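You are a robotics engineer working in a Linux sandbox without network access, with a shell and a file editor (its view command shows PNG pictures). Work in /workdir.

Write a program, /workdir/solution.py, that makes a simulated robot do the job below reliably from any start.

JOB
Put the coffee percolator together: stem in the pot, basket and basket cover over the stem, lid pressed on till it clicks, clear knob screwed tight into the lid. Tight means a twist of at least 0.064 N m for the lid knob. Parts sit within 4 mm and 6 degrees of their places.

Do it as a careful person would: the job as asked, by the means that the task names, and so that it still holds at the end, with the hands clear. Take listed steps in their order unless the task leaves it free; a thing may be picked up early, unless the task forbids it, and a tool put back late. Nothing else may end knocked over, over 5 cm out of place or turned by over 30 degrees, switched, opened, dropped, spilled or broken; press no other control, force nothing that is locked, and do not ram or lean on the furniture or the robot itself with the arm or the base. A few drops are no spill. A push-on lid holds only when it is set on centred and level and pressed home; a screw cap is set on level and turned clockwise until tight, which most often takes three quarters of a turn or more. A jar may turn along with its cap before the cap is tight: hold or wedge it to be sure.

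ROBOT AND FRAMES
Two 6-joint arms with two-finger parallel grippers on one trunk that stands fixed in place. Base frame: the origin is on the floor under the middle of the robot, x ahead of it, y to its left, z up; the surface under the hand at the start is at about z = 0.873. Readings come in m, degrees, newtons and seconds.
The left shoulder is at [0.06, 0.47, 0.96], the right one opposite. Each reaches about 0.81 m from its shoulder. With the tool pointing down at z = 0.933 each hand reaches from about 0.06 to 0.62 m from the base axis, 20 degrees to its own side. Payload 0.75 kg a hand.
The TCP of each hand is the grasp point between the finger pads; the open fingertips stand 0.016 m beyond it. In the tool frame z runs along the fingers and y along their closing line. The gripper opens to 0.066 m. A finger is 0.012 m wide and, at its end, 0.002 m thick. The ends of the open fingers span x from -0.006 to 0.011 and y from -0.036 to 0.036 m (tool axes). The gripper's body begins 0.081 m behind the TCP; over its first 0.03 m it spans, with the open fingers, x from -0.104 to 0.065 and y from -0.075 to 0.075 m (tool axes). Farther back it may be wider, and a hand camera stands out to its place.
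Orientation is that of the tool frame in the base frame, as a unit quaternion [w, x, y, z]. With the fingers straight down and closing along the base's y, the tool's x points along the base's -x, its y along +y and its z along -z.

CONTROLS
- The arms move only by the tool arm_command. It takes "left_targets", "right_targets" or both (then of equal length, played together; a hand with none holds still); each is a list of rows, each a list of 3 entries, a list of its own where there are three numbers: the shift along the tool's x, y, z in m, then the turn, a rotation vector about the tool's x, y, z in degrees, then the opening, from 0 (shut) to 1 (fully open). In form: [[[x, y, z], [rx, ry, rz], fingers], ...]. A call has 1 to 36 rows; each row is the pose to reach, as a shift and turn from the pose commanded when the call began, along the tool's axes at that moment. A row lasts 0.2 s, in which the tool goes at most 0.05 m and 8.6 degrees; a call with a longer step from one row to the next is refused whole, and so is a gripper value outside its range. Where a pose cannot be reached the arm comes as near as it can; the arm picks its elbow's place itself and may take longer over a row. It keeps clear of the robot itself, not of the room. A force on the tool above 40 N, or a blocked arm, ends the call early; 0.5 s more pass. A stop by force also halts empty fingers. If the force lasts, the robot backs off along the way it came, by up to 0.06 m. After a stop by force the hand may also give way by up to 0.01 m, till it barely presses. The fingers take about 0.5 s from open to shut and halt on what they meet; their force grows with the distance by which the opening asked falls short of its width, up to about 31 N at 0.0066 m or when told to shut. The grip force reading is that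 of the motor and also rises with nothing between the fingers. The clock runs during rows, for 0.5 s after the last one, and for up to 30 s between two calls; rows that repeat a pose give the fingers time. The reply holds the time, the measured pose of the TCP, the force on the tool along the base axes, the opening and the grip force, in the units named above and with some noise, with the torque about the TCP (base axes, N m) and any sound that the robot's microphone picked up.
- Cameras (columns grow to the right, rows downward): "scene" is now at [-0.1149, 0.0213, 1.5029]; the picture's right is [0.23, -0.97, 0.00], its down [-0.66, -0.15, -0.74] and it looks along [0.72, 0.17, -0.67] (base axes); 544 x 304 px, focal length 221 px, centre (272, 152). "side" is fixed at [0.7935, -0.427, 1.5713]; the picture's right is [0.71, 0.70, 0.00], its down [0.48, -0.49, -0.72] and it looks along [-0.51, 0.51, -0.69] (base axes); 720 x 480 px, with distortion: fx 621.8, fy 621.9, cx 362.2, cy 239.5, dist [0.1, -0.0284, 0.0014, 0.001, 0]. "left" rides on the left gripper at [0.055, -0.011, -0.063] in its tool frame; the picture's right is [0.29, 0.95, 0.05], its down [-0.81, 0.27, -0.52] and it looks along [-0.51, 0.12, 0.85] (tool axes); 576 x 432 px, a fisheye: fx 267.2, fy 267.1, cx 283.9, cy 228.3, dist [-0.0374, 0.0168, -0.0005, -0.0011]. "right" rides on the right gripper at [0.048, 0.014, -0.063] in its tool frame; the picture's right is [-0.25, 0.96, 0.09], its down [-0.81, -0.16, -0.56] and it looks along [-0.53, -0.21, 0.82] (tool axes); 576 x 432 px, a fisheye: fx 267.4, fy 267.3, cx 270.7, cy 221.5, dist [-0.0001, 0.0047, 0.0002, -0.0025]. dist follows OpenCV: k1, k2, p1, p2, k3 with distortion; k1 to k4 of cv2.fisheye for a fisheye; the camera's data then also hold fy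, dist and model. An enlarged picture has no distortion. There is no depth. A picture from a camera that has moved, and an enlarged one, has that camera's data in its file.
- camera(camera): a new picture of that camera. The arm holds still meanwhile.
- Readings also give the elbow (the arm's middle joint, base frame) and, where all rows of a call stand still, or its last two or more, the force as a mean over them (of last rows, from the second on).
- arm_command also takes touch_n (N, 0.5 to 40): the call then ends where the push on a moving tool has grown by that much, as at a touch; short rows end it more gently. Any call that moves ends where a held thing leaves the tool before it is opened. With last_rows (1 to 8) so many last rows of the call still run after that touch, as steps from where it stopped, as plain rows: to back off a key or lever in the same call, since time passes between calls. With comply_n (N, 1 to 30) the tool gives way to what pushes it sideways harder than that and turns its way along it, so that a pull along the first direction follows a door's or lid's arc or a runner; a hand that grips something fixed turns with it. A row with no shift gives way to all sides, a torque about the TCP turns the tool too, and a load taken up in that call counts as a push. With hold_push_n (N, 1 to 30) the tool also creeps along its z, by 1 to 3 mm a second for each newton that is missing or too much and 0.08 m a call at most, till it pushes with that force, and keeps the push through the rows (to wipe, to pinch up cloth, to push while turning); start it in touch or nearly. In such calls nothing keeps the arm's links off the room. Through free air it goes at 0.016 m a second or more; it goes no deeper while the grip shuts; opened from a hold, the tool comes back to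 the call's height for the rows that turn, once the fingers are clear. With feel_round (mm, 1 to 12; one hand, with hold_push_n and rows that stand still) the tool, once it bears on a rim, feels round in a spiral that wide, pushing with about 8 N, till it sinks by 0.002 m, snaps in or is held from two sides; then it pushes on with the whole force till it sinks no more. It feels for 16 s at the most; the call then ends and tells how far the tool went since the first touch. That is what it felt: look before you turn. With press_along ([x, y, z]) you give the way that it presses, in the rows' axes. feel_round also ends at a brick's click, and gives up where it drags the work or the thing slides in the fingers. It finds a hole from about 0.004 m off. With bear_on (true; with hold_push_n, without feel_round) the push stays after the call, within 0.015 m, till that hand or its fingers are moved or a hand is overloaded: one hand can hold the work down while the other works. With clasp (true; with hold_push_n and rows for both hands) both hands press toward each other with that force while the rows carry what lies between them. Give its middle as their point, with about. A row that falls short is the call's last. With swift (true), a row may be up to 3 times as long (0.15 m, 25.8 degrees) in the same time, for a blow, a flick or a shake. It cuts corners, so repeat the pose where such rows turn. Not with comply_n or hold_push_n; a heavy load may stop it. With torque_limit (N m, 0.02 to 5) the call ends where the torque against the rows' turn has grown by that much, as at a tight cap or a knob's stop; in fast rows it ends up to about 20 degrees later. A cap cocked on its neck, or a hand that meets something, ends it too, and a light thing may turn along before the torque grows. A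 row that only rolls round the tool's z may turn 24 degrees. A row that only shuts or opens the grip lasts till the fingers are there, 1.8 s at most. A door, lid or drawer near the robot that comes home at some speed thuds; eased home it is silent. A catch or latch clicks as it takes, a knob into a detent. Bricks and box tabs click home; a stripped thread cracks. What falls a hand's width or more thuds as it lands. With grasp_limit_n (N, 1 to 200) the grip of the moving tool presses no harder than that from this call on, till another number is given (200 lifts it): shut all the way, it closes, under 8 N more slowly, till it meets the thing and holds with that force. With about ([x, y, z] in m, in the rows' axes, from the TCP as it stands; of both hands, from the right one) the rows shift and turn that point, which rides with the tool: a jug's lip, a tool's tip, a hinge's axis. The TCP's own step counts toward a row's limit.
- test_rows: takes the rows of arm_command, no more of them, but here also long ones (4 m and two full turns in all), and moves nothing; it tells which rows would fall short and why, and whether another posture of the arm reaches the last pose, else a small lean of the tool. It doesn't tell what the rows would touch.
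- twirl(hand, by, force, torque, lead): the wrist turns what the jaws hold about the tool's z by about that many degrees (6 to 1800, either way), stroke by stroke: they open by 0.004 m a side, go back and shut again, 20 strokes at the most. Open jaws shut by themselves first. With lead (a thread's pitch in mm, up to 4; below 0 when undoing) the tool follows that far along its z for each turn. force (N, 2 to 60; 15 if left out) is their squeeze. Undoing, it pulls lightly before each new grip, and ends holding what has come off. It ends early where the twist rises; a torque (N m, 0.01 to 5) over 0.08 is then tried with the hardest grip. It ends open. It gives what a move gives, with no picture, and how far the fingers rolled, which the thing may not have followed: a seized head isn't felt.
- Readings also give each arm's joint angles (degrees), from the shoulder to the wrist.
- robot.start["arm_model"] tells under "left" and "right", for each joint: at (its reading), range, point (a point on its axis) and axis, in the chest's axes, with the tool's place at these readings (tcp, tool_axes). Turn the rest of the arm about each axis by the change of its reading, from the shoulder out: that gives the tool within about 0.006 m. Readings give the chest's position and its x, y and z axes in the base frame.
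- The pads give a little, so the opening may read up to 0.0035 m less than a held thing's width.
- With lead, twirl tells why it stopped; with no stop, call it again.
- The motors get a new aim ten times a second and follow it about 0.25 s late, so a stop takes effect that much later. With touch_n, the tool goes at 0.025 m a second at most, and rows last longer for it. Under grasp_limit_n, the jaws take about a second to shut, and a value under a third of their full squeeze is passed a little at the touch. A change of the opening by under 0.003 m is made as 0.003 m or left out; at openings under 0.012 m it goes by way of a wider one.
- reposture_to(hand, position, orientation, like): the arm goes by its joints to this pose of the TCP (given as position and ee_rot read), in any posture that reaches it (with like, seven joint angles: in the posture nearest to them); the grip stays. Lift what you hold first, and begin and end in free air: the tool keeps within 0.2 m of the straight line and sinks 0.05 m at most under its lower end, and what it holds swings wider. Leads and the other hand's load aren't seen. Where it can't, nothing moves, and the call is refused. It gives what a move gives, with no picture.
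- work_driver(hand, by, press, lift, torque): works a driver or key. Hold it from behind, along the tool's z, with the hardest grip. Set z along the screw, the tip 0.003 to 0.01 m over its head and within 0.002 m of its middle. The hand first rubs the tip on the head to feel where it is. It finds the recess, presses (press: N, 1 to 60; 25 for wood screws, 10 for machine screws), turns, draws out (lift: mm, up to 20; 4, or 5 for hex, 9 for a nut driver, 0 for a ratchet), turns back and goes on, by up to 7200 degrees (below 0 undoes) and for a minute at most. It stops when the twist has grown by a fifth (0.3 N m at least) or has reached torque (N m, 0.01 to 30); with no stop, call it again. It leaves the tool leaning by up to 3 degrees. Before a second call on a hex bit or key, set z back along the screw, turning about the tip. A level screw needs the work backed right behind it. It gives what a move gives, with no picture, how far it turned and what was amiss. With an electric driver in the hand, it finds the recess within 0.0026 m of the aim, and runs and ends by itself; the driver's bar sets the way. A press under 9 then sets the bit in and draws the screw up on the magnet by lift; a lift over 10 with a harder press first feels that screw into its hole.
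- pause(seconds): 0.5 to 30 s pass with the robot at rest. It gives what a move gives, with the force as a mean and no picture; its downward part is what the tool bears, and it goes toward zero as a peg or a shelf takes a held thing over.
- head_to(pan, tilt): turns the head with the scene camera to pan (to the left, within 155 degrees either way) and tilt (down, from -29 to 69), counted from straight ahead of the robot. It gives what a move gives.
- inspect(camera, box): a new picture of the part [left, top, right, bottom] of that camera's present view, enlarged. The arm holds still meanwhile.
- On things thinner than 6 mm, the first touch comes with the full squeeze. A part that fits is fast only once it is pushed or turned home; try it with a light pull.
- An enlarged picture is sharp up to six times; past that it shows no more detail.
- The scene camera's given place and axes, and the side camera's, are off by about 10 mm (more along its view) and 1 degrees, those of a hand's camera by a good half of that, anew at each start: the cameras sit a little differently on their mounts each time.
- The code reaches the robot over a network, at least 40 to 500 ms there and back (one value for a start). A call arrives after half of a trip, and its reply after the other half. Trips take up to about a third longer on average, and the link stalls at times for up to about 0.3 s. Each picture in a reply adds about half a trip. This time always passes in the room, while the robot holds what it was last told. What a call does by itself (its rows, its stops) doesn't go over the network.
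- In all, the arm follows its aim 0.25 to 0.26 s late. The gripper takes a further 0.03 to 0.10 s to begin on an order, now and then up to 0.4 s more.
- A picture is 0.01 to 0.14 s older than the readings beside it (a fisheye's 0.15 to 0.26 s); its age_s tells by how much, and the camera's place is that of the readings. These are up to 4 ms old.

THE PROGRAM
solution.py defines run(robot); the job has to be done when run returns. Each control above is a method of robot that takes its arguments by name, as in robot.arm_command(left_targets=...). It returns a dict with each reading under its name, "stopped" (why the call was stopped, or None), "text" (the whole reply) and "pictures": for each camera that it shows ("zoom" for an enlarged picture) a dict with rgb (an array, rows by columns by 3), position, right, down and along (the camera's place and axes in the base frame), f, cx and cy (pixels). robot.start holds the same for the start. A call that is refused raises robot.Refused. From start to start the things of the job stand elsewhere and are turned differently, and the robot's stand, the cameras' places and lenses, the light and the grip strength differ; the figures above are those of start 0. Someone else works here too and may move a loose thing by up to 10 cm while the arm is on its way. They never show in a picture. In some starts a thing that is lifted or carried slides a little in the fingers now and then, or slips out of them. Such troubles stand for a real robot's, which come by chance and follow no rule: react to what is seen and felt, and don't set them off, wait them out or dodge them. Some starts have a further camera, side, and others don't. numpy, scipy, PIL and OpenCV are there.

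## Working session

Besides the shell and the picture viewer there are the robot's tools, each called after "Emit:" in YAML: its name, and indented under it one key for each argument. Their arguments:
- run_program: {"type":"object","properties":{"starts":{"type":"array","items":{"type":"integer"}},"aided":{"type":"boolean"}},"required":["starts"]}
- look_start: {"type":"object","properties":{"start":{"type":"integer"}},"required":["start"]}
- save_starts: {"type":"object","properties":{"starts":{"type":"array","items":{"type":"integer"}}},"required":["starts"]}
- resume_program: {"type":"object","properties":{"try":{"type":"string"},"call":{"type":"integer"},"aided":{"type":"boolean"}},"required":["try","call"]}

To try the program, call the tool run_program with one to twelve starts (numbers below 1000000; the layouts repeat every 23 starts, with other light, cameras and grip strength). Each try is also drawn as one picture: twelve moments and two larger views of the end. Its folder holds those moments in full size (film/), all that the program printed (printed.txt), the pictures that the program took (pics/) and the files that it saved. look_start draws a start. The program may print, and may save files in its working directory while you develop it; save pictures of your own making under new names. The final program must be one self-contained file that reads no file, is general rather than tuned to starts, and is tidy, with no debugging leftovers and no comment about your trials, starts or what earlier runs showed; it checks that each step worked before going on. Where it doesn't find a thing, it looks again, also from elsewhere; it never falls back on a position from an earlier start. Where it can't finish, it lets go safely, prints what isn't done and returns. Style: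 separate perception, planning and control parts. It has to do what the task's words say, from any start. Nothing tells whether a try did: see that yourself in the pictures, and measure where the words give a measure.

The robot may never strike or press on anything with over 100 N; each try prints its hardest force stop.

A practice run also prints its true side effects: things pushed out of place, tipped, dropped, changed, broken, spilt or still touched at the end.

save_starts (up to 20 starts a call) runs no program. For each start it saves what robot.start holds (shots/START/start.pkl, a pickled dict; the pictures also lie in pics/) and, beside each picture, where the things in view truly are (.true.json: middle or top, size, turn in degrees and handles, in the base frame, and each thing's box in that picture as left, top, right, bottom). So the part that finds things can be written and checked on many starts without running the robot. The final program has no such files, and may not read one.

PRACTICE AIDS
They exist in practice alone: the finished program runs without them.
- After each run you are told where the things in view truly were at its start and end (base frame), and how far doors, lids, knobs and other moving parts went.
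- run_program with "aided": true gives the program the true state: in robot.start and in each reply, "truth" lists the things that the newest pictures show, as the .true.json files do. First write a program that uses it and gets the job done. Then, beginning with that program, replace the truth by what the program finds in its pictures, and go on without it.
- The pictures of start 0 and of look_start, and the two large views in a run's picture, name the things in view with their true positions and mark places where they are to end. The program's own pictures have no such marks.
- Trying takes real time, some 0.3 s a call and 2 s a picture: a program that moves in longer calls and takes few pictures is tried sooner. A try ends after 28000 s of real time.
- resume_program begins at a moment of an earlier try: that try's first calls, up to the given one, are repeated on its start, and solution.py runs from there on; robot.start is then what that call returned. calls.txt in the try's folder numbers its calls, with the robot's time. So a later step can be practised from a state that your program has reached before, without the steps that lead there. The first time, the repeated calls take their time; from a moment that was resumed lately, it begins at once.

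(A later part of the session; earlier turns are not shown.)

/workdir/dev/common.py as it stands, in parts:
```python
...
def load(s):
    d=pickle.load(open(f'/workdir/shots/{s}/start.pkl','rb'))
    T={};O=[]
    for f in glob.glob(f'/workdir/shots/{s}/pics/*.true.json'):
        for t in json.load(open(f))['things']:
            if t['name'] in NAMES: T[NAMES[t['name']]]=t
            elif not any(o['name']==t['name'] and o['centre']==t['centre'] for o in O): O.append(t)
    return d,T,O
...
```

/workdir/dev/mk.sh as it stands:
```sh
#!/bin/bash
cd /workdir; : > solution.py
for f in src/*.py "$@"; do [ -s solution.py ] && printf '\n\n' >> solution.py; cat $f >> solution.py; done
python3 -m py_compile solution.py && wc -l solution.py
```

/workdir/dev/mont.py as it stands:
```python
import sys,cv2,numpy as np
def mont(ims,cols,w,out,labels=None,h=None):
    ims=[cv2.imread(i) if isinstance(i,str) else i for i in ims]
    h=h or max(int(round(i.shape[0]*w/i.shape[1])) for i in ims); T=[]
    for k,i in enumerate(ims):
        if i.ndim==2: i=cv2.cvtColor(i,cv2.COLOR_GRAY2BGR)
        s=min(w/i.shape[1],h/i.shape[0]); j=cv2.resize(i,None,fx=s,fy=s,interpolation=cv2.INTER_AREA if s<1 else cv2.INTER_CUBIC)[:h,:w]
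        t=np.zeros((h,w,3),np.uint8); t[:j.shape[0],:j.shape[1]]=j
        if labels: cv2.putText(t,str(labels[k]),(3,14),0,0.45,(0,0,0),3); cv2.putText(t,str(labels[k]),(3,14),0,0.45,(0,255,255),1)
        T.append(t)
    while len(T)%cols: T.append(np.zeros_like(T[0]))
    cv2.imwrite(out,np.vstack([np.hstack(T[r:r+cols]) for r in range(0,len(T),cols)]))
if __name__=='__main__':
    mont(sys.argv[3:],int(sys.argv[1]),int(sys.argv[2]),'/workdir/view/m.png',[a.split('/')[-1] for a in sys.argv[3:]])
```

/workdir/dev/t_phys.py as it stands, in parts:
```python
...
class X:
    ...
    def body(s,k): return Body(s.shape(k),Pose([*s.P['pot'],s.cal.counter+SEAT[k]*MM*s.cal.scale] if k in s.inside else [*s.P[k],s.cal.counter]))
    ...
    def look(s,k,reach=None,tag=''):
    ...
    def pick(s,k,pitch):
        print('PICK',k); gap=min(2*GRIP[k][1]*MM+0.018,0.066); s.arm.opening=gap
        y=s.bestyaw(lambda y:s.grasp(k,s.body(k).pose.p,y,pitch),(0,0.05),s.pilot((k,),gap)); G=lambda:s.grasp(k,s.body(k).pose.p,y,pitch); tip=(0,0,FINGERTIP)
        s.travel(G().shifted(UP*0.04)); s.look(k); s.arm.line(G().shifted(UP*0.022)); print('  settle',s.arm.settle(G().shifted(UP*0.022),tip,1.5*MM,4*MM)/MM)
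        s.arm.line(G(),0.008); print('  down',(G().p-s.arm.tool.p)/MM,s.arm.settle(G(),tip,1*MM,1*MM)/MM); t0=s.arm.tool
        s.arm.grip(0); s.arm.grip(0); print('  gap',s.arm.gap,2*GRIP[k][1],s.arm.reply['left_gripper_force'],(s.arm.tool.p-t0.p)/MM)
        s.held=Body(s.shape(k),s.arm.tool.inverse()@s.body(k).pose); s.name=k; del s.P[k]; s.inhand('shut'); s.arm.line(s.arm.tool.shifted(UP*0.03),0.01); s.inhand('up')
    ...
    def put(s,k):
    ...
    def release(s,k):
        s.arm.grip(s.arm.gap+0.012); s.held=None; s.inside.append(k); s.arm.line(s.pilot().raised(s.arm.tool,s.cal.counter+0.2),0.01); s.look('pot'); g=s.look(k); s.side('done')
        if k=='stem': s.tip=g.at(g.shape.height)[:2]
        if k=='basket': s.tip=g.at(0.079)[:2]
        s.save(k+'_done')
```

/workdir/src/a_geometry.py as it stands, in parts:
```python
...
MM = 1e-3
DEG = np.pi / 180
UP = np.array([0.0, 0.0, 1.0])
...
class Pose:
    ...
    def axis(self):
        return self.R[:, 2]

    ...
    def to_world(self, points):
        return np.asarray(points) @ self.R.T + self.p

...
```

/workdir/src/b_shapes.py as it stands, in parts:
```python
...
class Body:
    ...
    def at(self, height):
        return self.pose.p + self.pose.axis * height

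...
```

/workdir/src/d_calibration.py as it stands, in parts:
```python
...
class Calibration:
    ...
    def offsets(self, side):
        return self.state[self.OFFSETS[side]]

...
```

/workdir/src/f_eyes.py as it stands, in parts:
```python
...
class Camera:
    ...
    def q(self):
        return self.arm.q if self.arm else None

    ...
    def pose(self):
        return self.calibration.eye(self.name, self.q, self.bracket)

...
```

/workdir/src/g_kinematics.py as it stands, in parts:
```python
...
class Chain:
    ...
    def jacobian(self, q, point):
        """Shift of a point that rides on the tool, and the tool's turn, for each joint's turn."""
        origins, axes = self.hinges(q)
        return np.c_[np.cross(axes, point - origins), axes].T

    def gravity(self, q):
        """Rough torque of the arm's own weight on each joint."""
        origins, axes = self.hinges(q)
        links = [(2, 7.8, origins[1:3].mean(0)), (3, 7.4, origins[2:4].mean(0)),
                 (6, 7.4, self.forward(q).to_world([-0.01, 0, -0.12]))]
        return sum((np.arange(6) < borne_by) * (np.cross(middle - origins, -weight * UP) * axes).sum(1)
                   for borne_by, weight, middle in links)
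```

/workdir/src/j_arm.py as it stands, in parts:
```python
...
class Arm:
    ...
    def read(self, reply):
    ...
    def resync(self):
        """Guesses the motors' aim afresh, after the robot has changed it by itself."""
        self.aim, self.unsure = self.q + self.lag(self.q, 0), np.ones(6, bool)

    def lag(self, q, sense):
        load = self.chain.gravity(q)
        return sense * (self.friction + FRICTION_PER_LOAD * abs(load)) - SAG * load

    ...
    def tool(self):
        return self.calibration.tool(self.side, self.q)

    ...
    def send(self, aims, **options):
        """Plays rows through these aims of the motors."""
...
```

Emit:
resume_program:
  try: "012_start4"
  call: 136
  aided: true

```text
start 4: the program ran to its end; ended at 306 s after 66 calls; force stops 0; side effects: perc lid is still touched; picture: runs/016_start4/film.png
truly, at the start (base frame, m): percolator pot middle [0.513, 0.063, 0.941], turned -94.0 degrees; percolator stem middle [0.324, 0.269, 0.945], turned 164.0 degrees; percolator basket middle [0.456, 0.29, 0.896], turned -93.0 degrees; basket cover middle [0.37, 0.173, 0.884], turned -68.0 degrees; percolator lid middle [0.382, -0.037, 0.89], turned 97.0 degrees; lid knob middle [0.307, 0.115, 0.888], turned -174.0 degrees; dial middle [0.609, 0.268, 0.922], turned to 0.0 degrees (shut 0.0, open 355.0); tea bag middle [0.582, -0.113, 0.877]; kitchen timer middle [0.609, 0.268, 0.891], turned -82.0 degrees; tea bag middle [0.582, -0.178, 0.877]; utensil drawer middle [0.434, 0.053, 0.744], slid to 0.0 (shut 0.0, open 0.36); enamel mug middle [0.571, -0.268, 0.912], turned 158.0 degrees
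truly, at the end (base frame, m): percolator pot middle [0.408, 0.193, 0.942], turned -83.0 degrees; percolator stem middle [0.407, 0.205, 0.949], turned -71.0 degrees; basket cover middle [0.407, 0.204, 0.991], turned -70.0 degrees; percolator lid middle [0.407, 0.206, 1.018], turned 125.0 degrees; lid knob middle [0.307, 0.115, 0.888], turned -174.0 degrees; dial middle [0.609, 0.268, 0.922], turned to 0.0 degrees (shut 0.0, open 355.0); kitchen timer middle [0.609, 0.268, 0.891], turned -82.0 degrees; salt shaker middle [0.694, 0.234, 0.915], turned -35.0 degrees; utensil drawer middle [0.434, 0.053, 0.744], slid to 0.0 (shut 0.0, open 0.36); dish brush middle [0.641, 0.373, 0.893], turned 3.0 degrees; cereal bowl middle [0.743, 0.123, 0.91], turned -119.0 degrees; tea bag middle [0.582, -0.113, 0.877]; enamel mug middle [0.571, -0.268, 0.912], turned 158.0 degrees; enamel mug middle [0.638, -0.42, 0.912], turned -127.0 degrees
truly, parts that move: dial turns from 0 (shut) to 355 (open) degrees: 0 at the start, 0 to 0 on the way, 0 at the end; utensil drawer slides from 0 (shut) to 360 (open) mm: 0 at the start, 0 to 0 on the way, 0 at the end
, 0.941], 0, -88.0, [0.874, 1.008])]
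open pred [0.4  0.22 0.01] [-0.82  0.93] [-1.2, 1.2, -1.0] 0.0184 [([0.404, 0.198, 0.941], 0, -88.0, [0.874, 1.008])]
  v7 look pot 0.85 0.5 d [-0.73 -1.21  0.31] top [-1.12 -1.19  0.31] [-0.17  0.01]
  v8 look cover 0.82 0.72 d [ 0.01 -1.45  1.34] top [-0.03 -1.45  1.34] [-0.14  0.  ]
SAVED moved time 250.7
PICK lid
  yaw 150.0 0.06474359630330451 [  61.09   39.34   60.6   -11.41   63.22 -145.27]
  travel 59 miss [-1.54  0.53  1.32]
  v9 look lid 0.94 0.91 d [ 0.56 -0.01 -0.67] top [ 0.54 -0.03 -0.67] [-0.03 -0.04]
  settle [-1.1   0.66 -0.41]
  down [-0.34 -1.55 -0.91] [-0.29 -0.72  0.52]
  gap 0.0353 36.28 29.4 [-0.22  0.25  0.14]
  v10 held 0.91 0.81 d [-0.28 -0.72 -0.17] [ 0.02 -0.13  0.01] tilt [0.09 0.1 ] foot [ -18.82 -246.66    0.07] gap 0.0353
  v11 held 0.91 0.81 d [-0.18 -0.4   0.09] [-0.14  0.08 -0.05] tilt [-0.19  0.03] foot [ -18.1  -246.14   31.68] gap 0.0353
PUT lid
  yaw 172.5 0.06249045617170617 [  42.72    0.9    88.84  -11.95   74.31 -143.16]
  travel 22 miss [-0.9   0.51 -2.74]
  v12 held 0.91 0.82 d [-0.23  0.1   0.57] [0.11 0.1  0.04] tilt [-0.18  0.21] foot [  1.06  -0.82 160.16] gap 0.0353
  v13 look pot 0.0 0.0 d [0. 0. 0.] top [0. 0. 0.] [0. 0.]
  pre [-0.77 -0.17 -0.74] [-0.44  0.01  1.02] 4.899999999999977
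SAVED lid_pre time 291.9
  at 131 [0.02 0.15 3.12] [-0.7, -0.6, 1.6]
  v15 held 0.92 0.81 d [ 0.38  0.36 -0.54] [-0.08 -0.06 -0.03] tilt [0.1  0.03] foot [  0.1   -0.52 129.02] gap 0.0353
  at 129 [-0.03  0.19  0.53] [4.9, -3.3, 1.8]
  v16 held 0.92 0.81 d [ 0.56  0.22 -0.44] [-0.07 -0.05 -0.03] tilt [-0.11  0.14] foot [  0.37  -0.45 129.  ] gap 0.0353
  at 125 [-1.89  1.05 -2.91] [0.2, 0.7, 8.6]
  v17 held 0.93 0.81 d [-0.25 -0.11 -0.64] [0.96 0.04 0.36] tilt [0.48 0.04] foot [  1.45  -0.88 128.34] gap 0.0351
SAVED lid_seat time 296.7
8 [ 0.   -0.    0.13] time: 299.3
 [-1.4, -1.1, 9.7] ['stopped', 'text', 'time', 'chest position', 'chest axes', 'head pan, tilt', 'truth', 'pictures'] None
16 [ 0.   -0.    0.12] time: 301.5
 [-1.8, 0.4, 17.9] ['stopped', 'text', 'time', 'chest position', 'chest axes', 'head pan, tilt', 'heard', 'truth', 'pictures'] None
24 [ 0.01 -0.01  0.12] time: 303.6
 [-3.3, 1.2, 27.5] ['stopped', 'text', 'time', 'chest position', 'chest axes', 'head pan, tilt', 'truth', 'pictures'] None
30 [ 0.01 -0.01  0.12] time: 305.8
 [-5.2, 2.9, 32.9] ['stopped', 'text', 'time', 'chest position', 'chest axes', 'head pan, tilt', 'truth', 'pictures'] None
SAVED pressed time 305.8
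```

```bash
cd /workdir && head -12 runs/016_start4/printed.txt; cat runs/016_start4/calls.txt | tail -66 | tr '\n' ';'; python3 dev/mont.py 4 400 runs/016_start4/v00{3,4,5}*.jpg runs/016_start4/v01{1,2,4,7,8}*.jpg
```

```text
pinch [ 22.9 210.  -57.3 -22.5] -94.0
  travel 6 miss [-0.15  1.68  1.02]
  v1 look pot 0.86 0.48 d [-0.09  0.66 -0.5 ] top [-0.3   0.48 -0.5 ] [-0.09 -0.07]
down [ 1.51 -0.71  0.21] [ 0.06 -0.44  0.09]
shut pred [ 0.51  0.08 -0.  ] [ 0. -0.] [-5.3, 3.0, -0.4] 0.0036 [([0.511, 0.064, 0.941], 0, -95.0, [0.874, 1.009])]
up pred [0.51 0.08 0.01] [ 0.75 -0.78] [-7.9, 7.8, -6.6] 0.0036 [([0.51, 0.065, 0.952], 1, -95.0, [0.883, 1.021])]
moved pred [0.4  0.22 0.01] [ 0.4  -0.51] [5.2, -5.4, -0.5] 0.0023 [([0.403, 0.198, 0.942], 1, -89.0, [0.873, 1.011])]
down pred [0.4  0.22 0.01] [-0.92  0.95] [-1.6, -1.0, 9.3] 0.0023 [([0.404, 0.198, 0.941], 0, -88.0, [0.874, 1.008])]
open pred [0.4  0.22 0.01] [-0.82  0.93] [-1.2, 1.2, -1.0] 0.0184 [([0.404, 0.198, 0.941], 0, -88.0, [0.874, 1.008])]
  v7 look pot 0.85 0.5 d [-0.73 -1.21  0.31] top [-1.12 -1.19  0.31] [-0.17  0.01]
  v8 look cover 0.82 0.72 d [ 0.01 -1.45  1.34] top [-0.03 -1.45  1.34] [-0.14  0.  ]
SAVED moved time 250.7
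137 223.4 s camera;138 223.5 s camera;139 223.6 s camera;140 226.2 s arm_command;141 226.2 s inspect;142 228.3 s arm_command;143 229.7 s arm_command;144 230.6 s arm_command;145 231.6 s arm_command;146 232.6 s arm_command;147 233.6 s arm_command;148 234.6 s arm_command;149 235.9 s arm_command;150 237.1 s arm_command;151 237.2 s camera;152 237.2 s inspect;153 238.9 s arm_command;154 238.9 s camera;155 239.0 s inspect;156 243.6 s arm_command;157 243.8 s camera;158 243.8 s inspect;159 245.7 s arm_command;160 245.7 s camera;161 245.8 s inspect;162 248.1 s arm_command;163 248.1 s camera;164 248.2 s inspect;165 250.7 s arm_command;166 250.7 s inspect;167 251.2 s inspect;168 259.7 s arm_command;169 265.5 s arm_command;170 265.5 s inspect;171 267.1 s arm_command;172 268.5 s arm_command;173 269.4 s arm_command;174 270.4 s arm_command;175 272.6 s arm_command;176 273.8 s arm_command;177 275.2 s arm_command;178 276.3 s arm_command;179 276.4 s inspect;180 278.5 s arm_command;181 278.7 s inspect;182 284.5 s arm_command;183 284.6 s inspect;184 284.9 s inspect;185 287.0 s arm_command;186 288.0 s arm_command;187 289.0 s arm_command;188 290.0 s arm_command;189 290.9 s arm_command;190 291.9 s arm_command;191 292.0 s inspect;192 293.4 s arm_command;193 293.5 s inspect;194 295.0 s arm_command;195 295.1 s inspect;196 296.7 s arm_command;197 296.8 s inspect;198 299.3 s arm_command;199 301.5 s arm_command;200 303.6 s arm_command;201 305.8 s arm_command;202 305.9 s inspect;
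```

View /workdir/view/m.png

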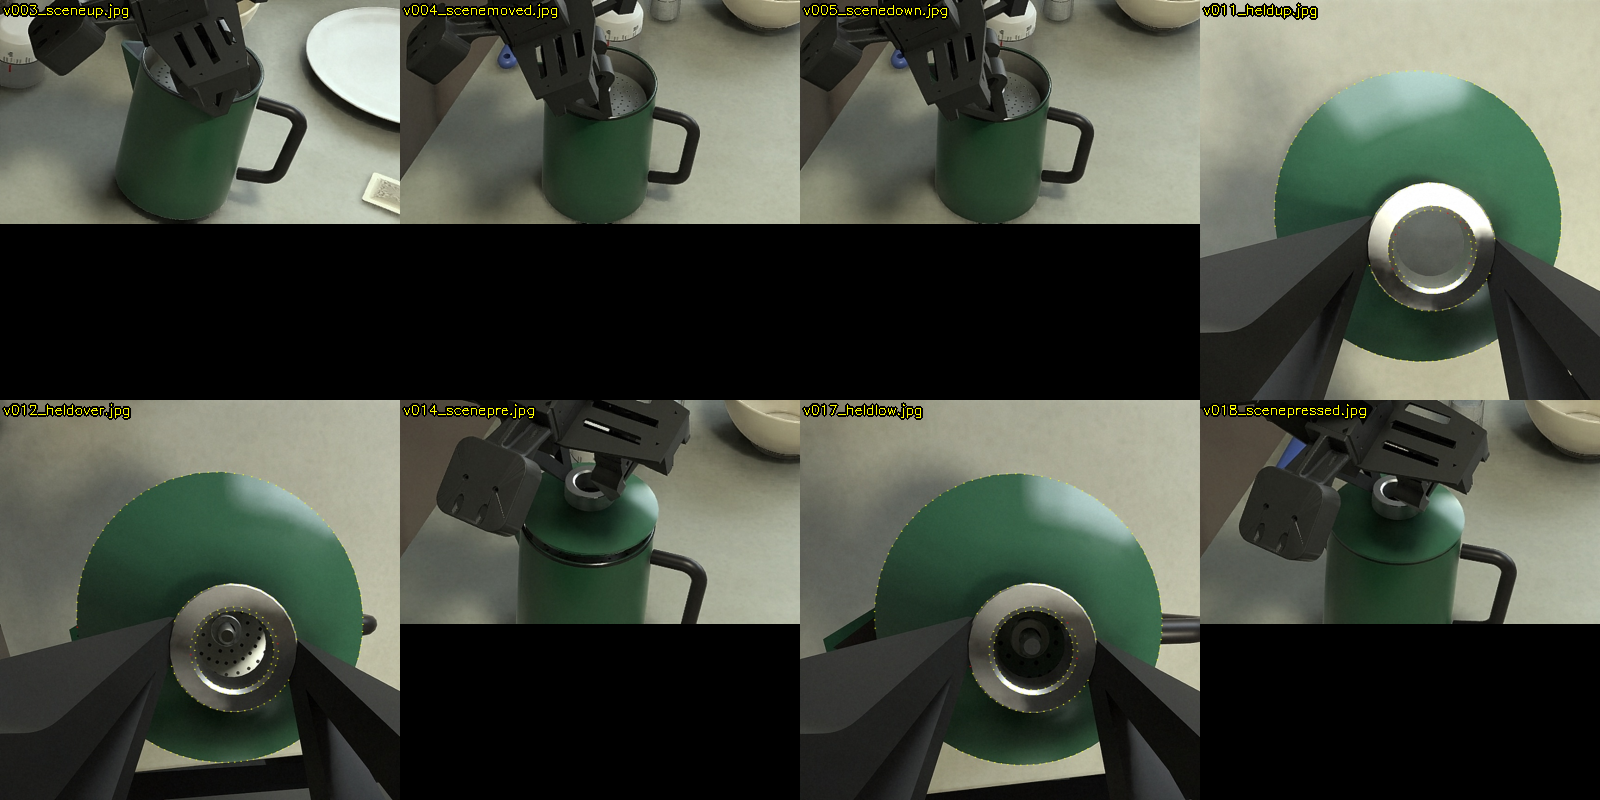

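```bash
cd /workdir && cat > dev/t_p3.py <<'EOF'
def brief(r): return ' | '.join(l for l in r['text'].split('\n') if not l.startswith(('right_','chest','head','left_elbow','left_ee','left_pos')))
def tr(robot):
    r=robot.camera(camera='left'); return [(t['name'][-4:],t['centre'],t['tilt'],t['yaw']) for t in r['truth'] if t['name'] in('percolator pot','percolator lid','lid knob')]
def run(robot):
    x=X(robot,pickle.load(open('/workdir/runs/016_start4/state_pressed.pkl','rb'))); a=x.arm
    r=robot.pause(seconds=0.5); print(brief(r))
    x.release('lid'); g=x.look('lid'); x.P['pot']=g.at(0.033)[:2]; print('lid z',g.pose.p[2]-x.cal.counter)
    x.pick('knob',0); x.put('knob'); print(tr(robot))
    for i in range(5):
        r=robot.twirl(hand='left',by=180,force=25,torque=0.08,lead=2); a.read(r); a.resync(); a.opening=a.gap; print(brief(r)); print(tr(robot))
EOF
dev/mk.sh dev/t_phys.py dev/t_p3.py
```

```text
1102 solution.py
```

Emit:
resume_program:
  try: "016_start4"
  call: 202
  aided: true

```text
start 4: the program ran to its end; ended at 361 s after 52 calls; force stops 0; side effects: the hand isn't clear of perc lid; picture: runs/017_start4/film.png
truly, at the start (base frame, m): percolator pot middle [0.513, 0.063, 0.941], turned -94.0 degrees; percolator stem middle [0.324, 0.269, 0.945], turned 164.0 degrees; percolator basket middle [0.456, 0.29, 0.896], turned -93.0 degrees; basket cover middle [0.37, 0.173, 0.884], turned -68.0 degrees; percolator lid middle [0.382, -0.037, 0.89], turned 97.0 degrees; lid knob middle [0.307, 0.115, 0.888], turned -174.0 degrees; dial middle [0.609, 0.268, 0.922], turned to 0.0 degrees (shut 0.0, open 355.0); tea bag middle [0.582, -0.113, 0.877]; kitchen timer middle [0.609, 0.268, 0.891], turned -82.0 degrees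; tea bag middle [0.582, -0.178, 0.877]; utensil drawer middle [0.434, 0.053, 0.744], slid to 0.0 (shut 0.0, open 0.36); enamel mug middle [0.571, -0.268, 0.912], turned 158.0 degrees
truly, at the end (base frame, m): percolator pot middle [0.399, 0.204, 0.941], turned -86.0 degrees; percolator stem middle [0.399, 0.218, 0.949], turned -75.0 degrees; basket cover middle [0.399, 0.219, 0.991], turned -74.0 degrees; percolator lid middle [0.402, 0.215, 1.022], turned 130.0 degrees; lid knob middle [0.28, 0.184, 0.888], turned -168.0 degrees; dial middle [0.609, 0.268, 0.922], turned to 0.0 degrees (shut 0.0, open 355.0); kitchen timer middle [0.609, 0.268, 0.891], turned -82.0 degrees; salt shaker middle [0.694, 0.234, 0.915], turned -35.0 degrees; pepper shaker middle [0.684, 0.318, 0.915], turned -87.0 degrees; utensil drawer middle [0.434, 0.053, 0.744], slid to 0.0 (shut 0.0, open 0.36); dish brush middle [0.641, 0.373, 0.893], turned 3.0 degrees; cereal bowl middle [0.743, 0.123, 0.91], turned -119.0 degrees; tea bag middle [0.582, -0.113, 0.877]; enamel mug middle [0.571, -0.268, 0.912], turned 158.0 degrees; enamel mug middle [0.638, -0.42, 0.912], turned -127.0 degrees
truly, parts that move: dial turns from 0 (shut) to 355 (open) degrees: 0 at the start, 0 to 0 on the way, 0 at the end; utensil drawer slides from 0 (shut) to 360 (open) mm: 0 at the start, 0 to 0 on the way, 0 at the end
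1 -0.  ] tilt [-1.44 -0.6 ] foot [  1.59   5.93 143.84] gap 0.0
SAVED knob_seat time 349.9
[(' pot', [0.399, 0.204, 0.941], 0, -86.0), (' lid', [0.402, 0.215, 1.022], 10, 130.0), ('knob', [0.28, 0.184, 0.888], 0, -168.0)]
time: 352.4 | left_contact_force: [1.0, 0.2, 2.3] | left_mean force: [1.43, 0.04, 2.21] | left_wrist_torque: [0.01, 0.1, -0.09] | left_finger_gap: 0.0 | left_gripper_force: 22.7 | left_joint angles: [37.3, 12.4, 0.0, 75.9, 0.6, 89.8, -75.9] | fingers rolled: 0.0 | strokes: 0 | stopped: the jaws are shut, and hold nothing
[(' pot', [0.399, 0.204, 0.941], 0, -86.0), (' lid', [0.402, 0.215, 1.022], 10, 130.0), ('knob', [0.28, 0.184, 0.888], 0, -168.0)]
time: 354.6 | left_contact_force: [2.1, -0.4, 1.8] | left_mean force: [1.49, -0.21, 2.25] | left_wrist_torque: [0.0, 0.05, -0.06] | left_finger_gap: 0.0 | left_gripper_force: 22.7 | left_joint angles: [37.3, 12.4, 0.0, 75.9, 0.6, 89.8, -75.9] | fingers rolled: 0.0 | strokes: 0 | stopped: the jaws are shut, and hold nothing
[(' pot', [0.399, 0.204, 0.941], 0, -86.0), (' lid', [0.402, 0.215, 1.022], 10, 130.0), ('knob', [0.28, 0.184, 0.888], 0, -168.0)]
time: 356.9 | left_contact_force: [1.8, -0.6, 3.2] | left_mean force: [1.48, -0.29, 2.61] | left_wrist_torque: [0.01, 0.09, -0.09] | left_finger_gap: 0.0 | left_gripper_force: 23.4 | left_joint angles: [37.3, 12.4, 0.0, 75.9, 0.6, 89.8, -75.9] | fingers rolled: 0.0 | strokes: 0 | stopped: the jaws are shut, and hold nothing
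[(' pot', [0.399, 0.204, 0.941], 0, -86.0), (' lid', [0.402, 0.215, 1.022], 10, 130.0), ('knob', [0.28, 0.184, 0.888], 0, -168.0)]
time: 359.1 | left_contact_force: [2.0, 0.2, 2.4] | left_mean force: [1.37, -0.12, 2.51] | left_wrist_torque: [0.01, 0.09, -0.07] | left_finger_gap: 0.0 | left_gripper_force: 23.4 | left_joint angles: [37.3, 12.4, 0.0, 75.9, 0.6, 89.8, -75.9] | fingers rolled: 0.0 | strokes: 0 | stopped: the jaws are shut, and hold nothing
[(' pot', [0.399, 0.204, 0.941], 0, -86.0), (' lid', [0.402, 0.215, 1.022], 10, 130.0), ('knob', [0.28, 0.184, 0.888], 0, -168.0)]
time: 361.2 | left_contact_force: [1.5, -0.3, 2.7] | left_mean force: [1.4, 0.1, 2.28] | left_wrist_torque: [-0.03, 0.08, -0.08] | left_finger_gap: 0.0 | left_gripper_force: 22.9 | left_joint angles: [37.3, 12.4, 0.0, 75.9, 0.6, 89.8, -75.9] | fingers rolled: 0.0 | strokes: 0 | stopped: the jaws are shut, and hold nothing
[(' pot', [0.399, 0.204, 0.941], 0, -86.0), (' lid', [0.402, 0.215, 1.022], 10, 130.0), ('knob', [0.28, 0.184, 0.888], 0, -168.0)]
```

```bash
cd /workdir && head -c 5000 runs/017_start4/printed.txt; tail -40 runs/017_start4/calls.txt | tr '\n' ';';  python3 dev/mont.py 4 400 runs/017_start4/v0*.jpg
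```

```text
time: 306.7 | left_contact_force: [-2.5, -0.3, 32.9] | left_mean force: [-1.83, -0.17, 32.66] | left_wrist_torque: [-0.13, -0.04, -0.06] | left_finger_gap: 0.0346 | left_gripper_force: 29.4 | left_joint angles: [42.8, -0.4, 0.0, 97.4, -12.3, 60.1, -141.3]
  v1 look pot 0.0 0.0 d [0. 0. 0.] top [0. 0. 0.] [0. 0.]
  v2 look lid 0.56 0.87 d [0.17 1.87 2.44] top [-1.08  1.33  2.42] [-2.16 -0.93]
SAVED lid_done time 310.0
  v4 look lid 0.56 0.86 d [0.18 1.74 2.47] top [-1.07  1.26  2.44] [-2.17 -0.84]
lid z 0.12939334706672634
PICK knob
  yaw -127.5 0.05117189587864459 [ 55.42  20.    93.66  -0.    66.33 -72.08]
  travel 21 miss [ 6.82 -6.97 29.28]
  v5 look knob 0.1 1.0 d [-5.76 -0.18 17.68] top [-5.51 -0.17 17.67] [0.5  0.01]
  settle [-0.47  0.81  2.18]
  down [ 1.82 -2.69  8.86] [ 0.76 -0.34  0.67]
  gap 0.0 30.14 22.9 [0.26 1.09 0.02]
  v6 held 0.18 0.21 d [  0.44  -2.85 -14.19] [0.79 1.45 0.05] tilt [ 1.62 -0.27] foot [-95.83 -98.49  14.16] gap 0.0
  v7 held 0.11 0.23 d [  0.01  -1.34 -11.51] [0.23 0.69 0.01] tilt [ 1.31 -1.02] foot [-97.84 -95.76  35.53] gap 0.0
PUT knob
  yaw -112.5 0.05095662047438733 [ 37.16  12.67  71.07  -0.43  95.63 -75.39]
  travel 21 miss [ 1.95 -4.7   5.29]
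  v8 held 0.3 0.65 d [ 7.55 -1.11  6.35] [1.12 0.23 0.02] tilt [1.22 0.3 ] foot [ -0.47  12.52 160.34] gap 0.0
  v9 look pot 0.0 0.0 d [0. 0. 0.] top [0. 0. 0.] [0. 0.]
  pre [1.56 1.46 4.24] [ 0.04  0.23 -0.42] 3.6000000000000227
SAVED knob_pre time 345.8
  at 157 [-0.71 -0.93 -0.08] [6.0, -5.0, 2.6]
  v11 held 0.33 0.63 d [ 7.93 -5.45  2.65] [-0.28 -0.08 -0.  ] tilt [-0.38  0.05] foot [ -1.29  10.32 154.25] gap 0.0
  at 155 [-0.96 -0.55  0.22] [-0.4, 1.6, 1.4]
  v12 held 0.33 0.56 d [  7.83  -5.26 -11.37] [-0.53 -0.67 -0.  ] tilt [-0.99 -0.07] foot [ -1.08   9.84 166.42] gap 0.0
  at 151 [-1.09 -0.25  2.23] [2.3, 0.8, 2.4]
  v13 held 0.32 0.64 d [ 5.38 -1.77  5.3 ] [-0.67 -1.21 -0.  ] tilt [-1.44 -0.6 ] foot [  1.59   5.93 143.84] gap 0.0
SAVED knob_seat time 349.9
[(' pot', [0.399, 0.204, 0.941], 0, -86.0), (' lid', [0.402, 0.215, 1.022], 10, 130.0), ('knob', [0.28, 0.184, 0.888], 0, -168.0)]
time: 352.4 | left_contact_force: [1.0, 0.2, 2.3] | left_mean force: [1.43, 0.04, 2.21] | left_wrist_torque: [0.01, 0.1, -0.09] | left_finger_gap: 0.0 | left_gripper_force: 22.7 | left_joint angles: [37.3, 12.4, 0.0, 75.9, 0.6, 89.8, -75.9] | fingers rolled: 0.0 | strokes: 0 | stopped: the jaws are shut, and hold nothing
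[(' pot', [0.399, 0.204, 0.941], 0, -86.0), (' lid', [0.402, 0.215, 1.022], 10, 130.0), ('knob', [0.28, 0.184, 0.888], 0, -168.0)]
time: 354.6 | left_contact_force: [2.1, -0.4, 1.8] | left_mean force: [1.49, -0.21, 2.25] | left_wrist_torque: [0.0, 0.05, -0.06] | left_finger_gap: 0.0 | left_gripper_force: 22.7 | left_joint angles: [37.3, 12.4, 0.0, 75.9, 0.6, 89.8, -75.9] | fingers rolled: 0.0 | strokes: 0 | stopped: the jaws are shut, and hold nothing
[(' pot', [0.399, 0.204, 0.941], 0, -86.0), (' lid', [0.402, 0.215, 1.022], 10, 130.0), ('knob', [0.28, 0.184, 0.888], 0, -168.0)]
time: 356.9 | left_contact_force: [1.8, -0.6, 3.2] | left_mean force: [1.48, -0.29, 2.61] | left_wrist_torque: [0.01, 0.09, -0.09] | left_finger_gap: 0.0 | left_gripper_force: 23.4 | left_joint angles: [37.3, 12.4, 0.0, 75.9, 0.6, 89.8, -75.9] | fingers rolled: 0.0 | strokes: 0 | stopped: the jaws are shut, and hold nothing
[(' pot', [0.399, 0.204, 0.941], 0, -86.0), (' lid', [0.402, 0.215, 1.022], 10, 130.0), ('knob', [0.28, 0.184, 0.888], 0, -168.0)]
time: 359.1 | left_contact_force: [2.0, 0.2, 2.4] | left_mean force: [1.37, -0.12, 2.51] | left_wrist_torque: [0.01, 0.09, -0.07] | left_finger_gap: 0.0 | left_gripper_force: 23.4 | left_joint angles: [37.3, 12.4, 0.0, 75.9, 0.6, 89.8, -75.9] | fingers rolled: 0.0 | strokes: 0 | stopped: the jaws are shut, and hold nothing
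[(' pot', [0.399, 0.204, 0.941], 0, -86.0), (' lid', [0.402, 0.215, 1.022], 10, 130.0), ('knob', [0.28, 0.184, 0.888], 0, -168.0)]
time: 361.2 | left_contact_force: [1.5, -0.3, 2.7] | left_mean force: [1.4, 0.1, 2.28] | left_wrist_torque: [-0.03, 0.08, -0.08] | left_finger_gap: 0.0 | left_gripper_force: 22.9 | left_joint angles: [37.3, 12.4, 0.0, 75.9, 0.6, 89.8, -75.9] | fingers rolled: 0.0 | strokes: 0 | stopped: the jaws are shut, and hold nothing
[(' pot', [0.399, 0.204, 0.941], 0, -86.0), (' lid', [0.402, 0.215, 1.022], 10, 130.0), ('knob', [0.28, 0.184, 0.888], 0, -168.0)]
215 317.7 s arm_command;216 319.3 s arm_command;217 320.5 s arm_command;218 321.5 s arm_command;219 322.5 s arm_command;220 323.5 s arm_command;221 324.5 s arm_command;222 326.6 s arm_command;223 328.8 s arm_command;224 329.8 s arm_command;225 331.2 s arm_command;226 332.3 s arm_command;227 332.4 s inspect;228 334.1 s arm_command;229 334.2 s inspect;230 339.9 s arm_command;231 339.9 s inspect;232 340.2 s inspect;233 342.2 s arm_command;234 343.8 s arm_command;235 344.8 s arm_command;236 345.8 s arm_command;237 345.8 s inspect;238 347.0 s arm_command;239 347.1 s inspect;240 348.7 s arm_command;241 348.8 s inspect;242 349.9 s arm_command;243 350.0 s inspect;244 350.3 s camera;245 352.4 s twirl;246 352.5 s camera;247 354.6 s twirl;248 354.8 s camera;249 356.9 s twirl;250 356.9 s camera;251 359.1 s twirl;252 359.1 s camera;253 361.2 s twirl;254 361.3 s camera;
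```

View /workdir/view/m.png

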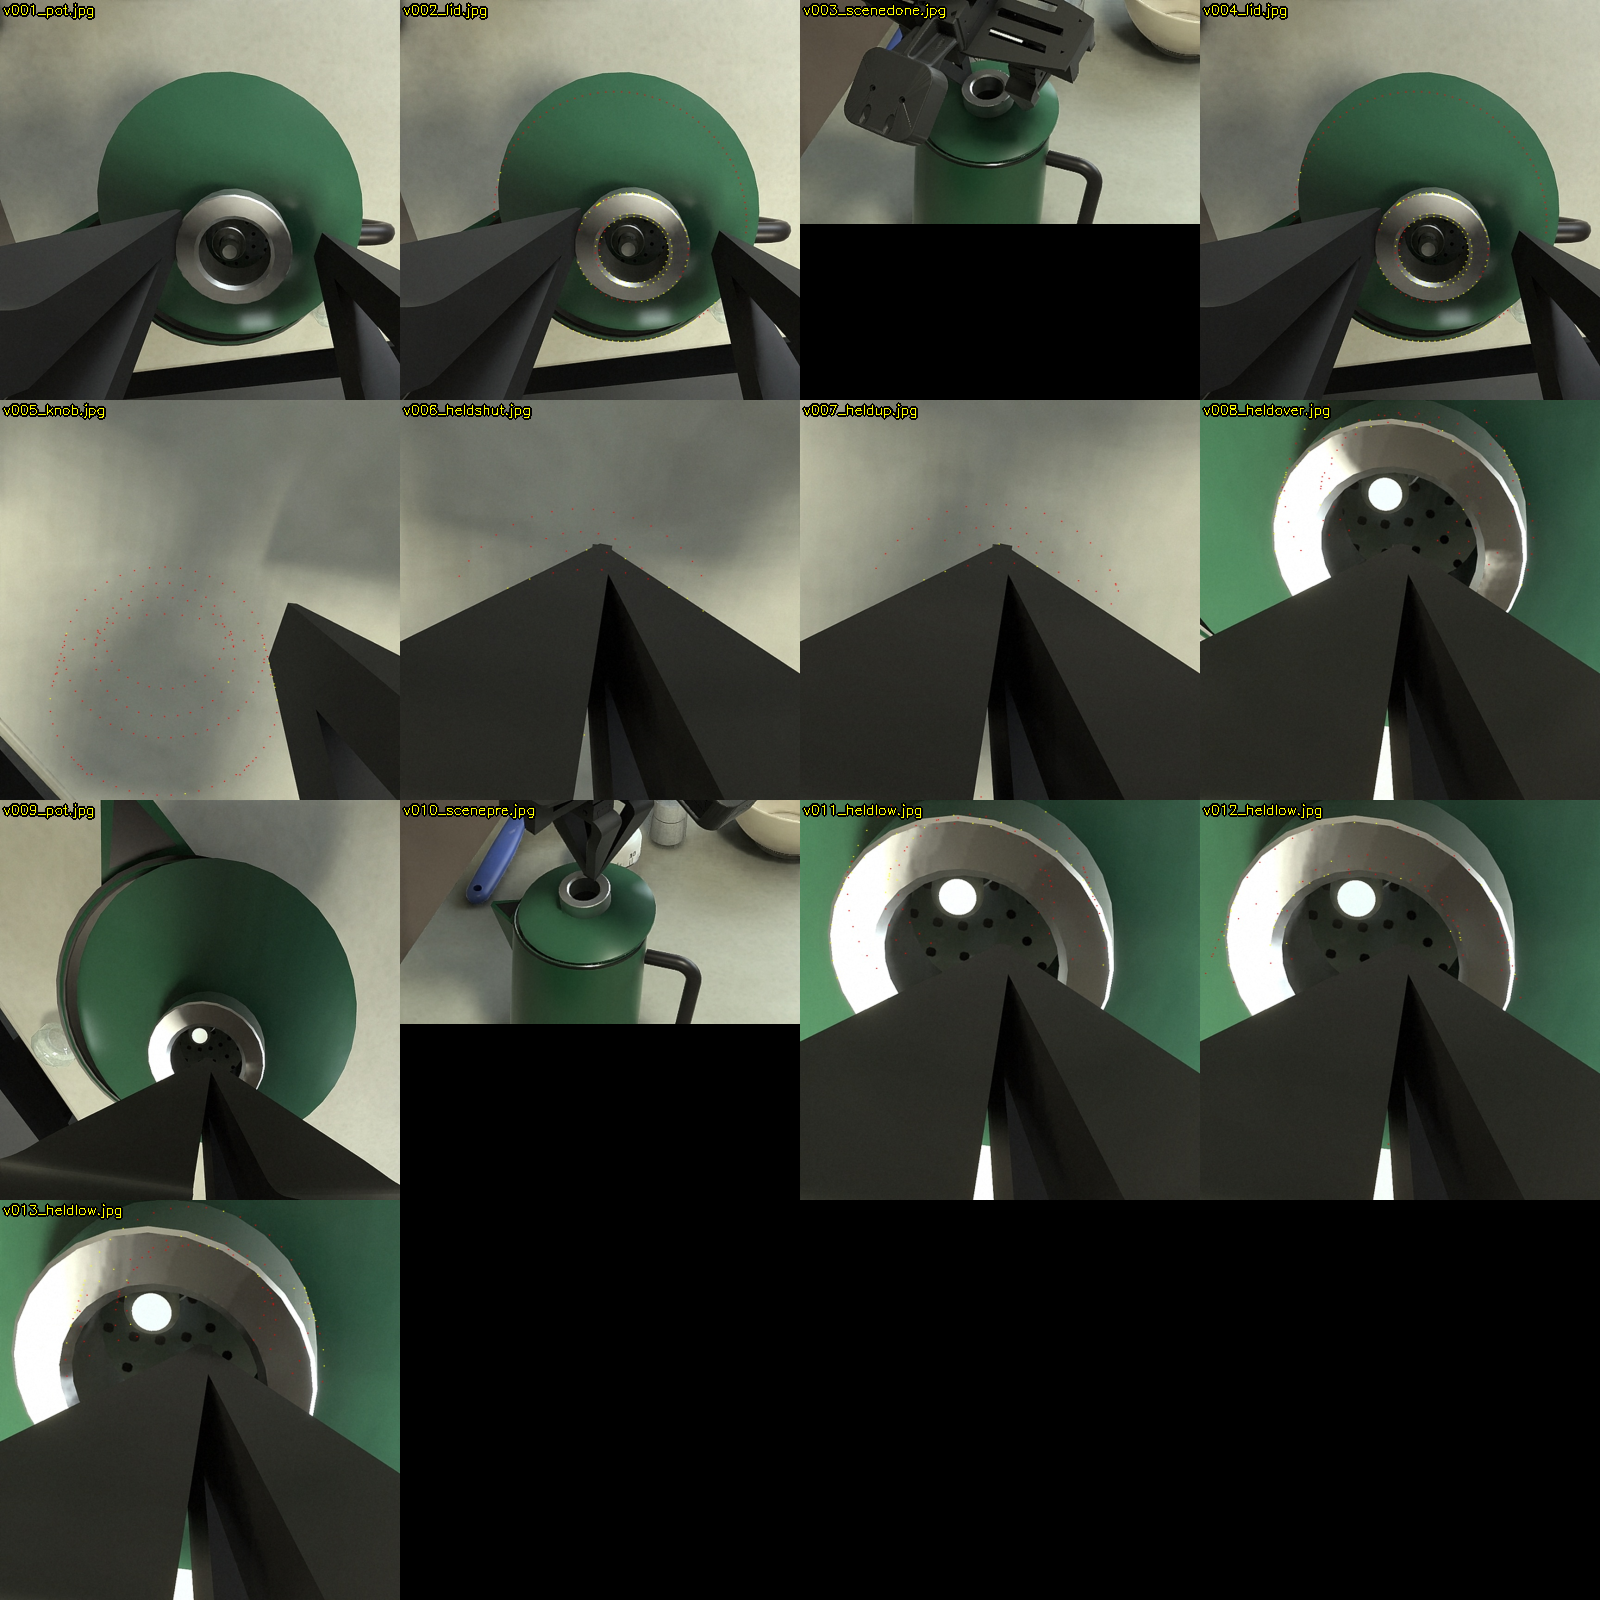

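```bash
cd /workdir && cat dev/sag1.py; cat > dev/t_p4.py <<'EOF'
def brief(r): return ' | '.join(l for l in r['text'].split('\n') if not l.startswith(('right_','chest','head p','left_elbow','left_ee','left_pos')))
def tr(robot):
    r=robot.camera(camera='left'); return [(t['name'][-4:],t['centre'],t['tilt'],t['yaw']) for t in r['truth'] if t['name'] in('percolator pot','percolator lid','lid knob')]
def run(robot):
    x=X(robot,pickle.load(open('/workdir/runs/016_start4/state_lid_seat.pkl','rb'))); a=x.arm; L=[]
    C=np.array([0.2,0.165,0.147,1.05,1.0,1.0])*DEG; q0=a.q.copy(); pt=(a.tool@x.held.pose).to_world([0,0,0.008]); J=a.chain.jacobian(q0+x.cal.offsets('left'),pt)
    for f in(0,4,8,12,16,20,24,28,20,10,0,-4,-8,0):
        a.send([q0+a.lag(q0,0)+C*(J[:3].T@(-UP*f))]*4); r=a.reply
        tau=a.chain.jacobian(a.q,np.array(r['left_position'])).T@np.r_[r['left_mean force'],r['left_wrist_torque']]; L.append((a.aim,a.q,tau,a.chain.gravity(a.q)))
        print(f,((a.tool@x.held.pose).p-x.body('pot').pose.p)/MM,(a.tool@x.held.pose).axis[:2]/DEG,r['left_mean force'],r.get('heard'),tr(robot)[:2])
    pickle.dump(L,open('k.pkl','wb'))
EOF
dev/mk.sh dev/t_phys.py dev/t_p4.py
```

```text
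from lib import *; from plot import plot
from scipy.optimize import least_squares
np.set_printoptions(precision=2)
def levers(ch,q):
    e,w,t=ch.skeleton(q); J=ch.jacobian(q); ax=J[3:].T; org=[ch.shoulder,ch.shoulder,e,w,w,w]
    M=[(0.8,(ch.shoulder+e)/2,1),(0.75,(e+w)/2,2),(0.75,w+0.08*t.axis-0.01*t.R[:,0],5)]
    return np.array([sum(m*np.cross(p-org[j],-9.8*UP)@ax[j] for m,p,l in M if l>=j) for j in range(6)])
cols=[]
for s in (0,5,8):
    st,T,LOG=pickle.load(open(f'/workdir/runs/008_start{s}/cal.pkl','rb')); ch=Chain(st,'left'); ch.limits*=2; M=[e for e in LOG if e[0]=='move']; del LOG
    q=np.array(st['left_joint angles'])[JOINTS]*DEG; J=ch.jacobian(q)[:3]; q=q+J.T@np.linalg.solve(J@J.T+np.eye(3)*0.04,st['left_position']-ch.forward(q).p); qs=q
    lag0=np.zeros(6); d=np.array([0.3,0.68,0.3,0.17,0.08,0.32])*DEG; X=Pose(); D=[]
    for _,q1,qd,r in M:
        dq=qd-q; mv=abs(dq)>0.05*DEG; lag=np.where(mv,np.sign(dq)*d,lag0*0.8); dq=dq*mv
        X=X@ch.forward(q+lag0).inverse()@ch.forward(q+dq+lag); lag0=np.where(abs(q1-q)>0.08*DEG,np.sign(q1-q)*d,q+dq+lag-q1)
        if abs(dq).max()>4*DEG: D.append((X,q1,q1-q,levers(ch,q1)))
        q=q1
    Q=np.array([x[1] for x in D]); S=np.tanh(np.array([x[2] for x in D])/(0.3*DEG)); TQ=np.array([x[3] for x in D])
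    def lags(x):
        C=Pose(st['left_position'],np.diag([-1.,1,-1])).nudged(x*[MM,MM,MM,DEG,DEG,DEG]); return np.array([np.linalg.solve(ch.jacobian(q),ch.forward(q).step_to(C@e[0])) for e,q in zip(D,Q)])/DEG
    def res(x,show=False):
        L=lags(x); out=[]
        for j in range(6):
            A=np.c_[S[:,j],TQ[:,j],S[:,j]*abs(TQ[:,j])]; A=A[:,:[1,3,2,2,2,2][j]]; c=np.linalg.lstsq(A,L[:,j],rcond=None)[0]; out.append(L[:,j]-A@c)
            if show: print(' j',j,c,'res',out[-1].std().round(2),'tq',TQ[:,j].min().round(2),TQ[:,j].max().round(2))
        return np.ravel(out)
    r=least_squares(res,np.zeros(6)); print(s,r.x,'start',qs/DEG); res(r.x,True); L=lags(r.x)
    cols.append(np.vstack([plot([(TQ[S[:,j]*g>0,j] if j else Q[S[:,j]*g>0,0],L[S[:,j]*g>0,j]) for g in(1,-1)],w=500,h=150,line=False,title=f'j{j}') for j in range(6)]))
cv2.imwrite('/workdir/view/m.png',np.hstack(cols))
1103 solution.py
```

Emit:
resume_program:
  try: "016_start4"
  call: 197
  aided: true

```text
start 4: the program ran to its end; ended at 317 s after 31 calls; force stops 0; side effects: perc lid is still touched; picture: runs/018_start4/film.png
truly, at the start (base frame, m): percolator pot middle [0.513, 0.063, 0.941], turned -94.0 degrees; percolator stem middle [0.324, 0.269, 0.945], turned 164.0 degrees; percolator basket middle [0.456, 0.29, 0.896], turned -93.0 degrees; basket cover middle [0.37, 0.173, 0.884], turned -68.0 degrees; percolator lid middle [0.382, -0.037, 0.89], turned 97.0 degrees; lid knob middle [0.307, 0.115, 0.888], turned -174.0 degrees; dial middle [0.609, 0.268, 0.922], turned to 0.0 degrees (shut 0.0, open 355.0); tea bag middle [0.582, -0.113, 0.877]; kitchen timer middle [0.609, 0.268, 0.891], turned -82.0 degrees; tea bag middle [0.582, -0.178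, 0.877]; utensil drawer middle [0.434, 0.053, 0.744], slid to 0.0 (shut 0.0, open 0.36); enamel mug middle [0.571, -0.268, 0.912], turned 158.0 degrees
truly, at the end (base frame, m): percolator pot middle [0.398, 0.203, 0.941], turned -95.0 degrees; percolator stem middle [0.399, 0.215, 0.949], turned -82.0 degrees; percolator basket middle [0.4, 0.216, 0.963], turned -117.0 degrees; basket cover middle [0.399, 0.216, 0.991], turned -80.0 degrees; percolator lid middle [0.408, 0.208, 1.026], turned 125.0 degrees; lid knob middle [0.307, 0.115, 0.888], turned -174.0 degrees; dial middle [0.609, 0.268, 0.922], turned to 0.0 degrees (shut 0.0, open 355.0); kitchen timer middle [0.609, 0.268, 0.891], turned -82.0 degrees; salt shaker middle [0.694, 0.234, 0.915], turned -35.0 degrees; utensil drawer middle [0.434, 0.053, 0.744], slid to 0.0 (shut 0.0, open 0.36); dish brush middle [0.641, 0.373, 0.893], turned 3.0 degrees; cereal bowl middle [0.743, 0.123, 0.91], turned -119.0 degrees; tea bag middle [0.582, -0.113, 0.877]; enamel mug middle [0.571, -0.268, 0.912], turned 158.0 degrees; enamel mug middle [0.638, -0.42, 0.912], turned -127.0 degrees
truly, parts that move: dial turns from 0 (shut) to 355 (open) degrees: 0 at the start, 0 to 0 on the way, 0 at the end; utensil drawer slides from 0 (shut) to 360 (open) mm: 0 at the start, 0 to 0 on the way, 0 at the end
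0 [  3.4   -1.88 133.69] [-1.32  1.03] [1.03, -1.25, 1.75] None [(' pot', [0.398, 0.203, 0.941], 0, -95.0), (' lid', [0.407, 0.208, 1.025], 2, 124.0)]
4 [  2.2   -1.95 133.17] [-1.03  1.03] [0.11, -0.58, 1.41] None [(' pot', [0.398, 0.203, 0.941], 0, -95.0), (' lid', [0.406, 0.208, 1.025], 2, 124.0)]
8 [  2.2   -1.95 133.17] [-1.03  1.03] [1.0, -1.23, 3.55] None [(' pot', [0.398, 0.203, 0.941], 0, -95.0), (' lid', [0.406, 0.208, 1.025], 2, 124.0)]
12 [  2.21  -1.87 133.17] [-1.02  1.02] [0.74, -0.43, 5.92] None [(' pot', [0.398, 0.203, 0.941], 0, -95.0), (' lid', [0.406, 0.208, 1.025], 2, 124.0)]
16 [  1.48  -1.52 132.84] [-0.74  0.95] [0.26, -0.13, 7.91] None [(' pot', [0.398, 0.203, 0.941], 0, -95.0), (' lid', [0.406, 0.209, 1.025], 2, 124.0)]
20 [  1.35  -1.4  132.93] [-0.74  0.96] [3.77, -2.47, 12.49] None [(' pot', [0.398, 0.203, 0.941], 0, -95.0), (' lid', [0.406, 0.209, 1.025], 2, 124.0)]
24 [  0.64  -0.99 132.43] [-0.51  0.86] [1.24, -0.7, 13.43] None [(' pot', [0.398, 0.203, 0.941], 0, -95.0), (' lid', [0.405, 0.209, 1.024], 3, 125.0)]
28 [ -0.51  -0.43 131.81] [-0.15  0.75] [1.01, 0.37, 15.15] None [(' pot', [0.398, 0.203, 0.941], 0, -94.0), (' lid', [0.405, 0.209, 1.024], 4, 125.0)]
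20 [ -0.51  -0.31 131.75] [0.01 0.59] [-2.61, 1.95, 11.0] None [(' pot', [0.398, 0.203, 0.941], 0, -94.0), (' lid', [0.405, 0.209, 1.024], 4, 125.0)]
10 [  0.33  -0.8  132.19] [-0.15  0.73] [-0.55, -0.25, 6.84] None [(' pot', [0.398, 0.203, 0.941], 0, -94.0), (' lid', [0.405, 0.209, 1.024], 4, 125.0)]
0 [  3.6   -2.26 133.28] [-0.99  0.99] [2.05, -1.24, 0.35] None [(' pot', [0.398, 0.203, 0.941], 0, -95.0), (' lid', [0.408, 0.208, 1.025], 5, 125.0)]
-4 [  4.2   -2.18 133.49] [-1.13  0.98] [1.39, -1.1, -1.07] None [(' pot', [0.398, 0.203, 0.941], 0, -95.0), (' lid', [0.409, 0.208, 1.026], 5, 124.0)]
-8 [  5.77  -2.05 134.84] [-1.61  1.02] [1.93, -1.63, -1.72] None [(' pot', [0.398, 0.203, 0.941], 0, -95.0), (' lid', [0.41, 0.208, 1.027], 6, 124.0)]
0 [  3.11  -1.77 133.88] [-0.94  0.94] [0.9, -1.46, -0.71] None [(' pot', [0.398, 0.203, 0.941], 0, -95.0), (' lid', [0.408, 0.208, 1.026], 5, 125.0)]
```

```bash
cd /workdir && head -3 runs/018_start4/printed.txt; python3 - <<'EOF'
import pickle,numpy as np
np.set_printoptions(precision=3,suppress=True,linewidth=200)
L=np.array(pickle.load(open('/workdir/runs/018_start4/k.pkl','rb'))); d=np.degrees(L[:,0]-L[:,1]); t=-L[:,2]
for j in range(6):
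    c=np.polyfit(t[:,j],d[:,j],1); print(j,c,np.std(np.polyval(c,t[:,j])-d[:,j]),np.ptp(t[:,j]),L[0,3,j])
EOF
```

```text
0 [  3.4   -1.88 133.69] [-1.32  1.03] [1.03, -1.25, 1.75] None [(' pot', [0.398, 0.203, 0.941], 0, -95.0), (' lid', [0.407, 0.208, 1.025], 2, 124.0)]
4 [  2.2   -1.95 133.17] [-1.03  1.03] [0.11, -0.58, 1.41] None [(' pot', [0.398, 0.203, 0.941], 0, -95.0), (' lid', [0.406, 0.208, 1.025], 2, 124.0)]
8 [  2.2   -1.95 133.17] [-1.03  1.03] [1.0, -1.23, 3.55] None [(' pot', [0.398, 0.203, 0.941], 0, -95.0), (' lid', [0.406, 0.208, 1.025], 2, 124.0)]
0 [0.027 0.047] 0.057143236160740386 0.514605 0.0
1 [ 0.308 -0.873] 0.16610946354028822 7.765388048294552 4.59355276224885
2 [ 0.231 -0.399] 0.19638056768004167 6.123992183125687 3.455989135184027
3 [ 1.197 -0.216] 0.1352305722752751 0.8800836407586213 0.06384672289183049
4 [ 0.891 -0.333] 0.23208658987213412 1.567100436390885 0.13490375067435148
5 [0.507 0.171] 0.13072168449128455 0.1694423108847573 -0.0031991429916247392
```

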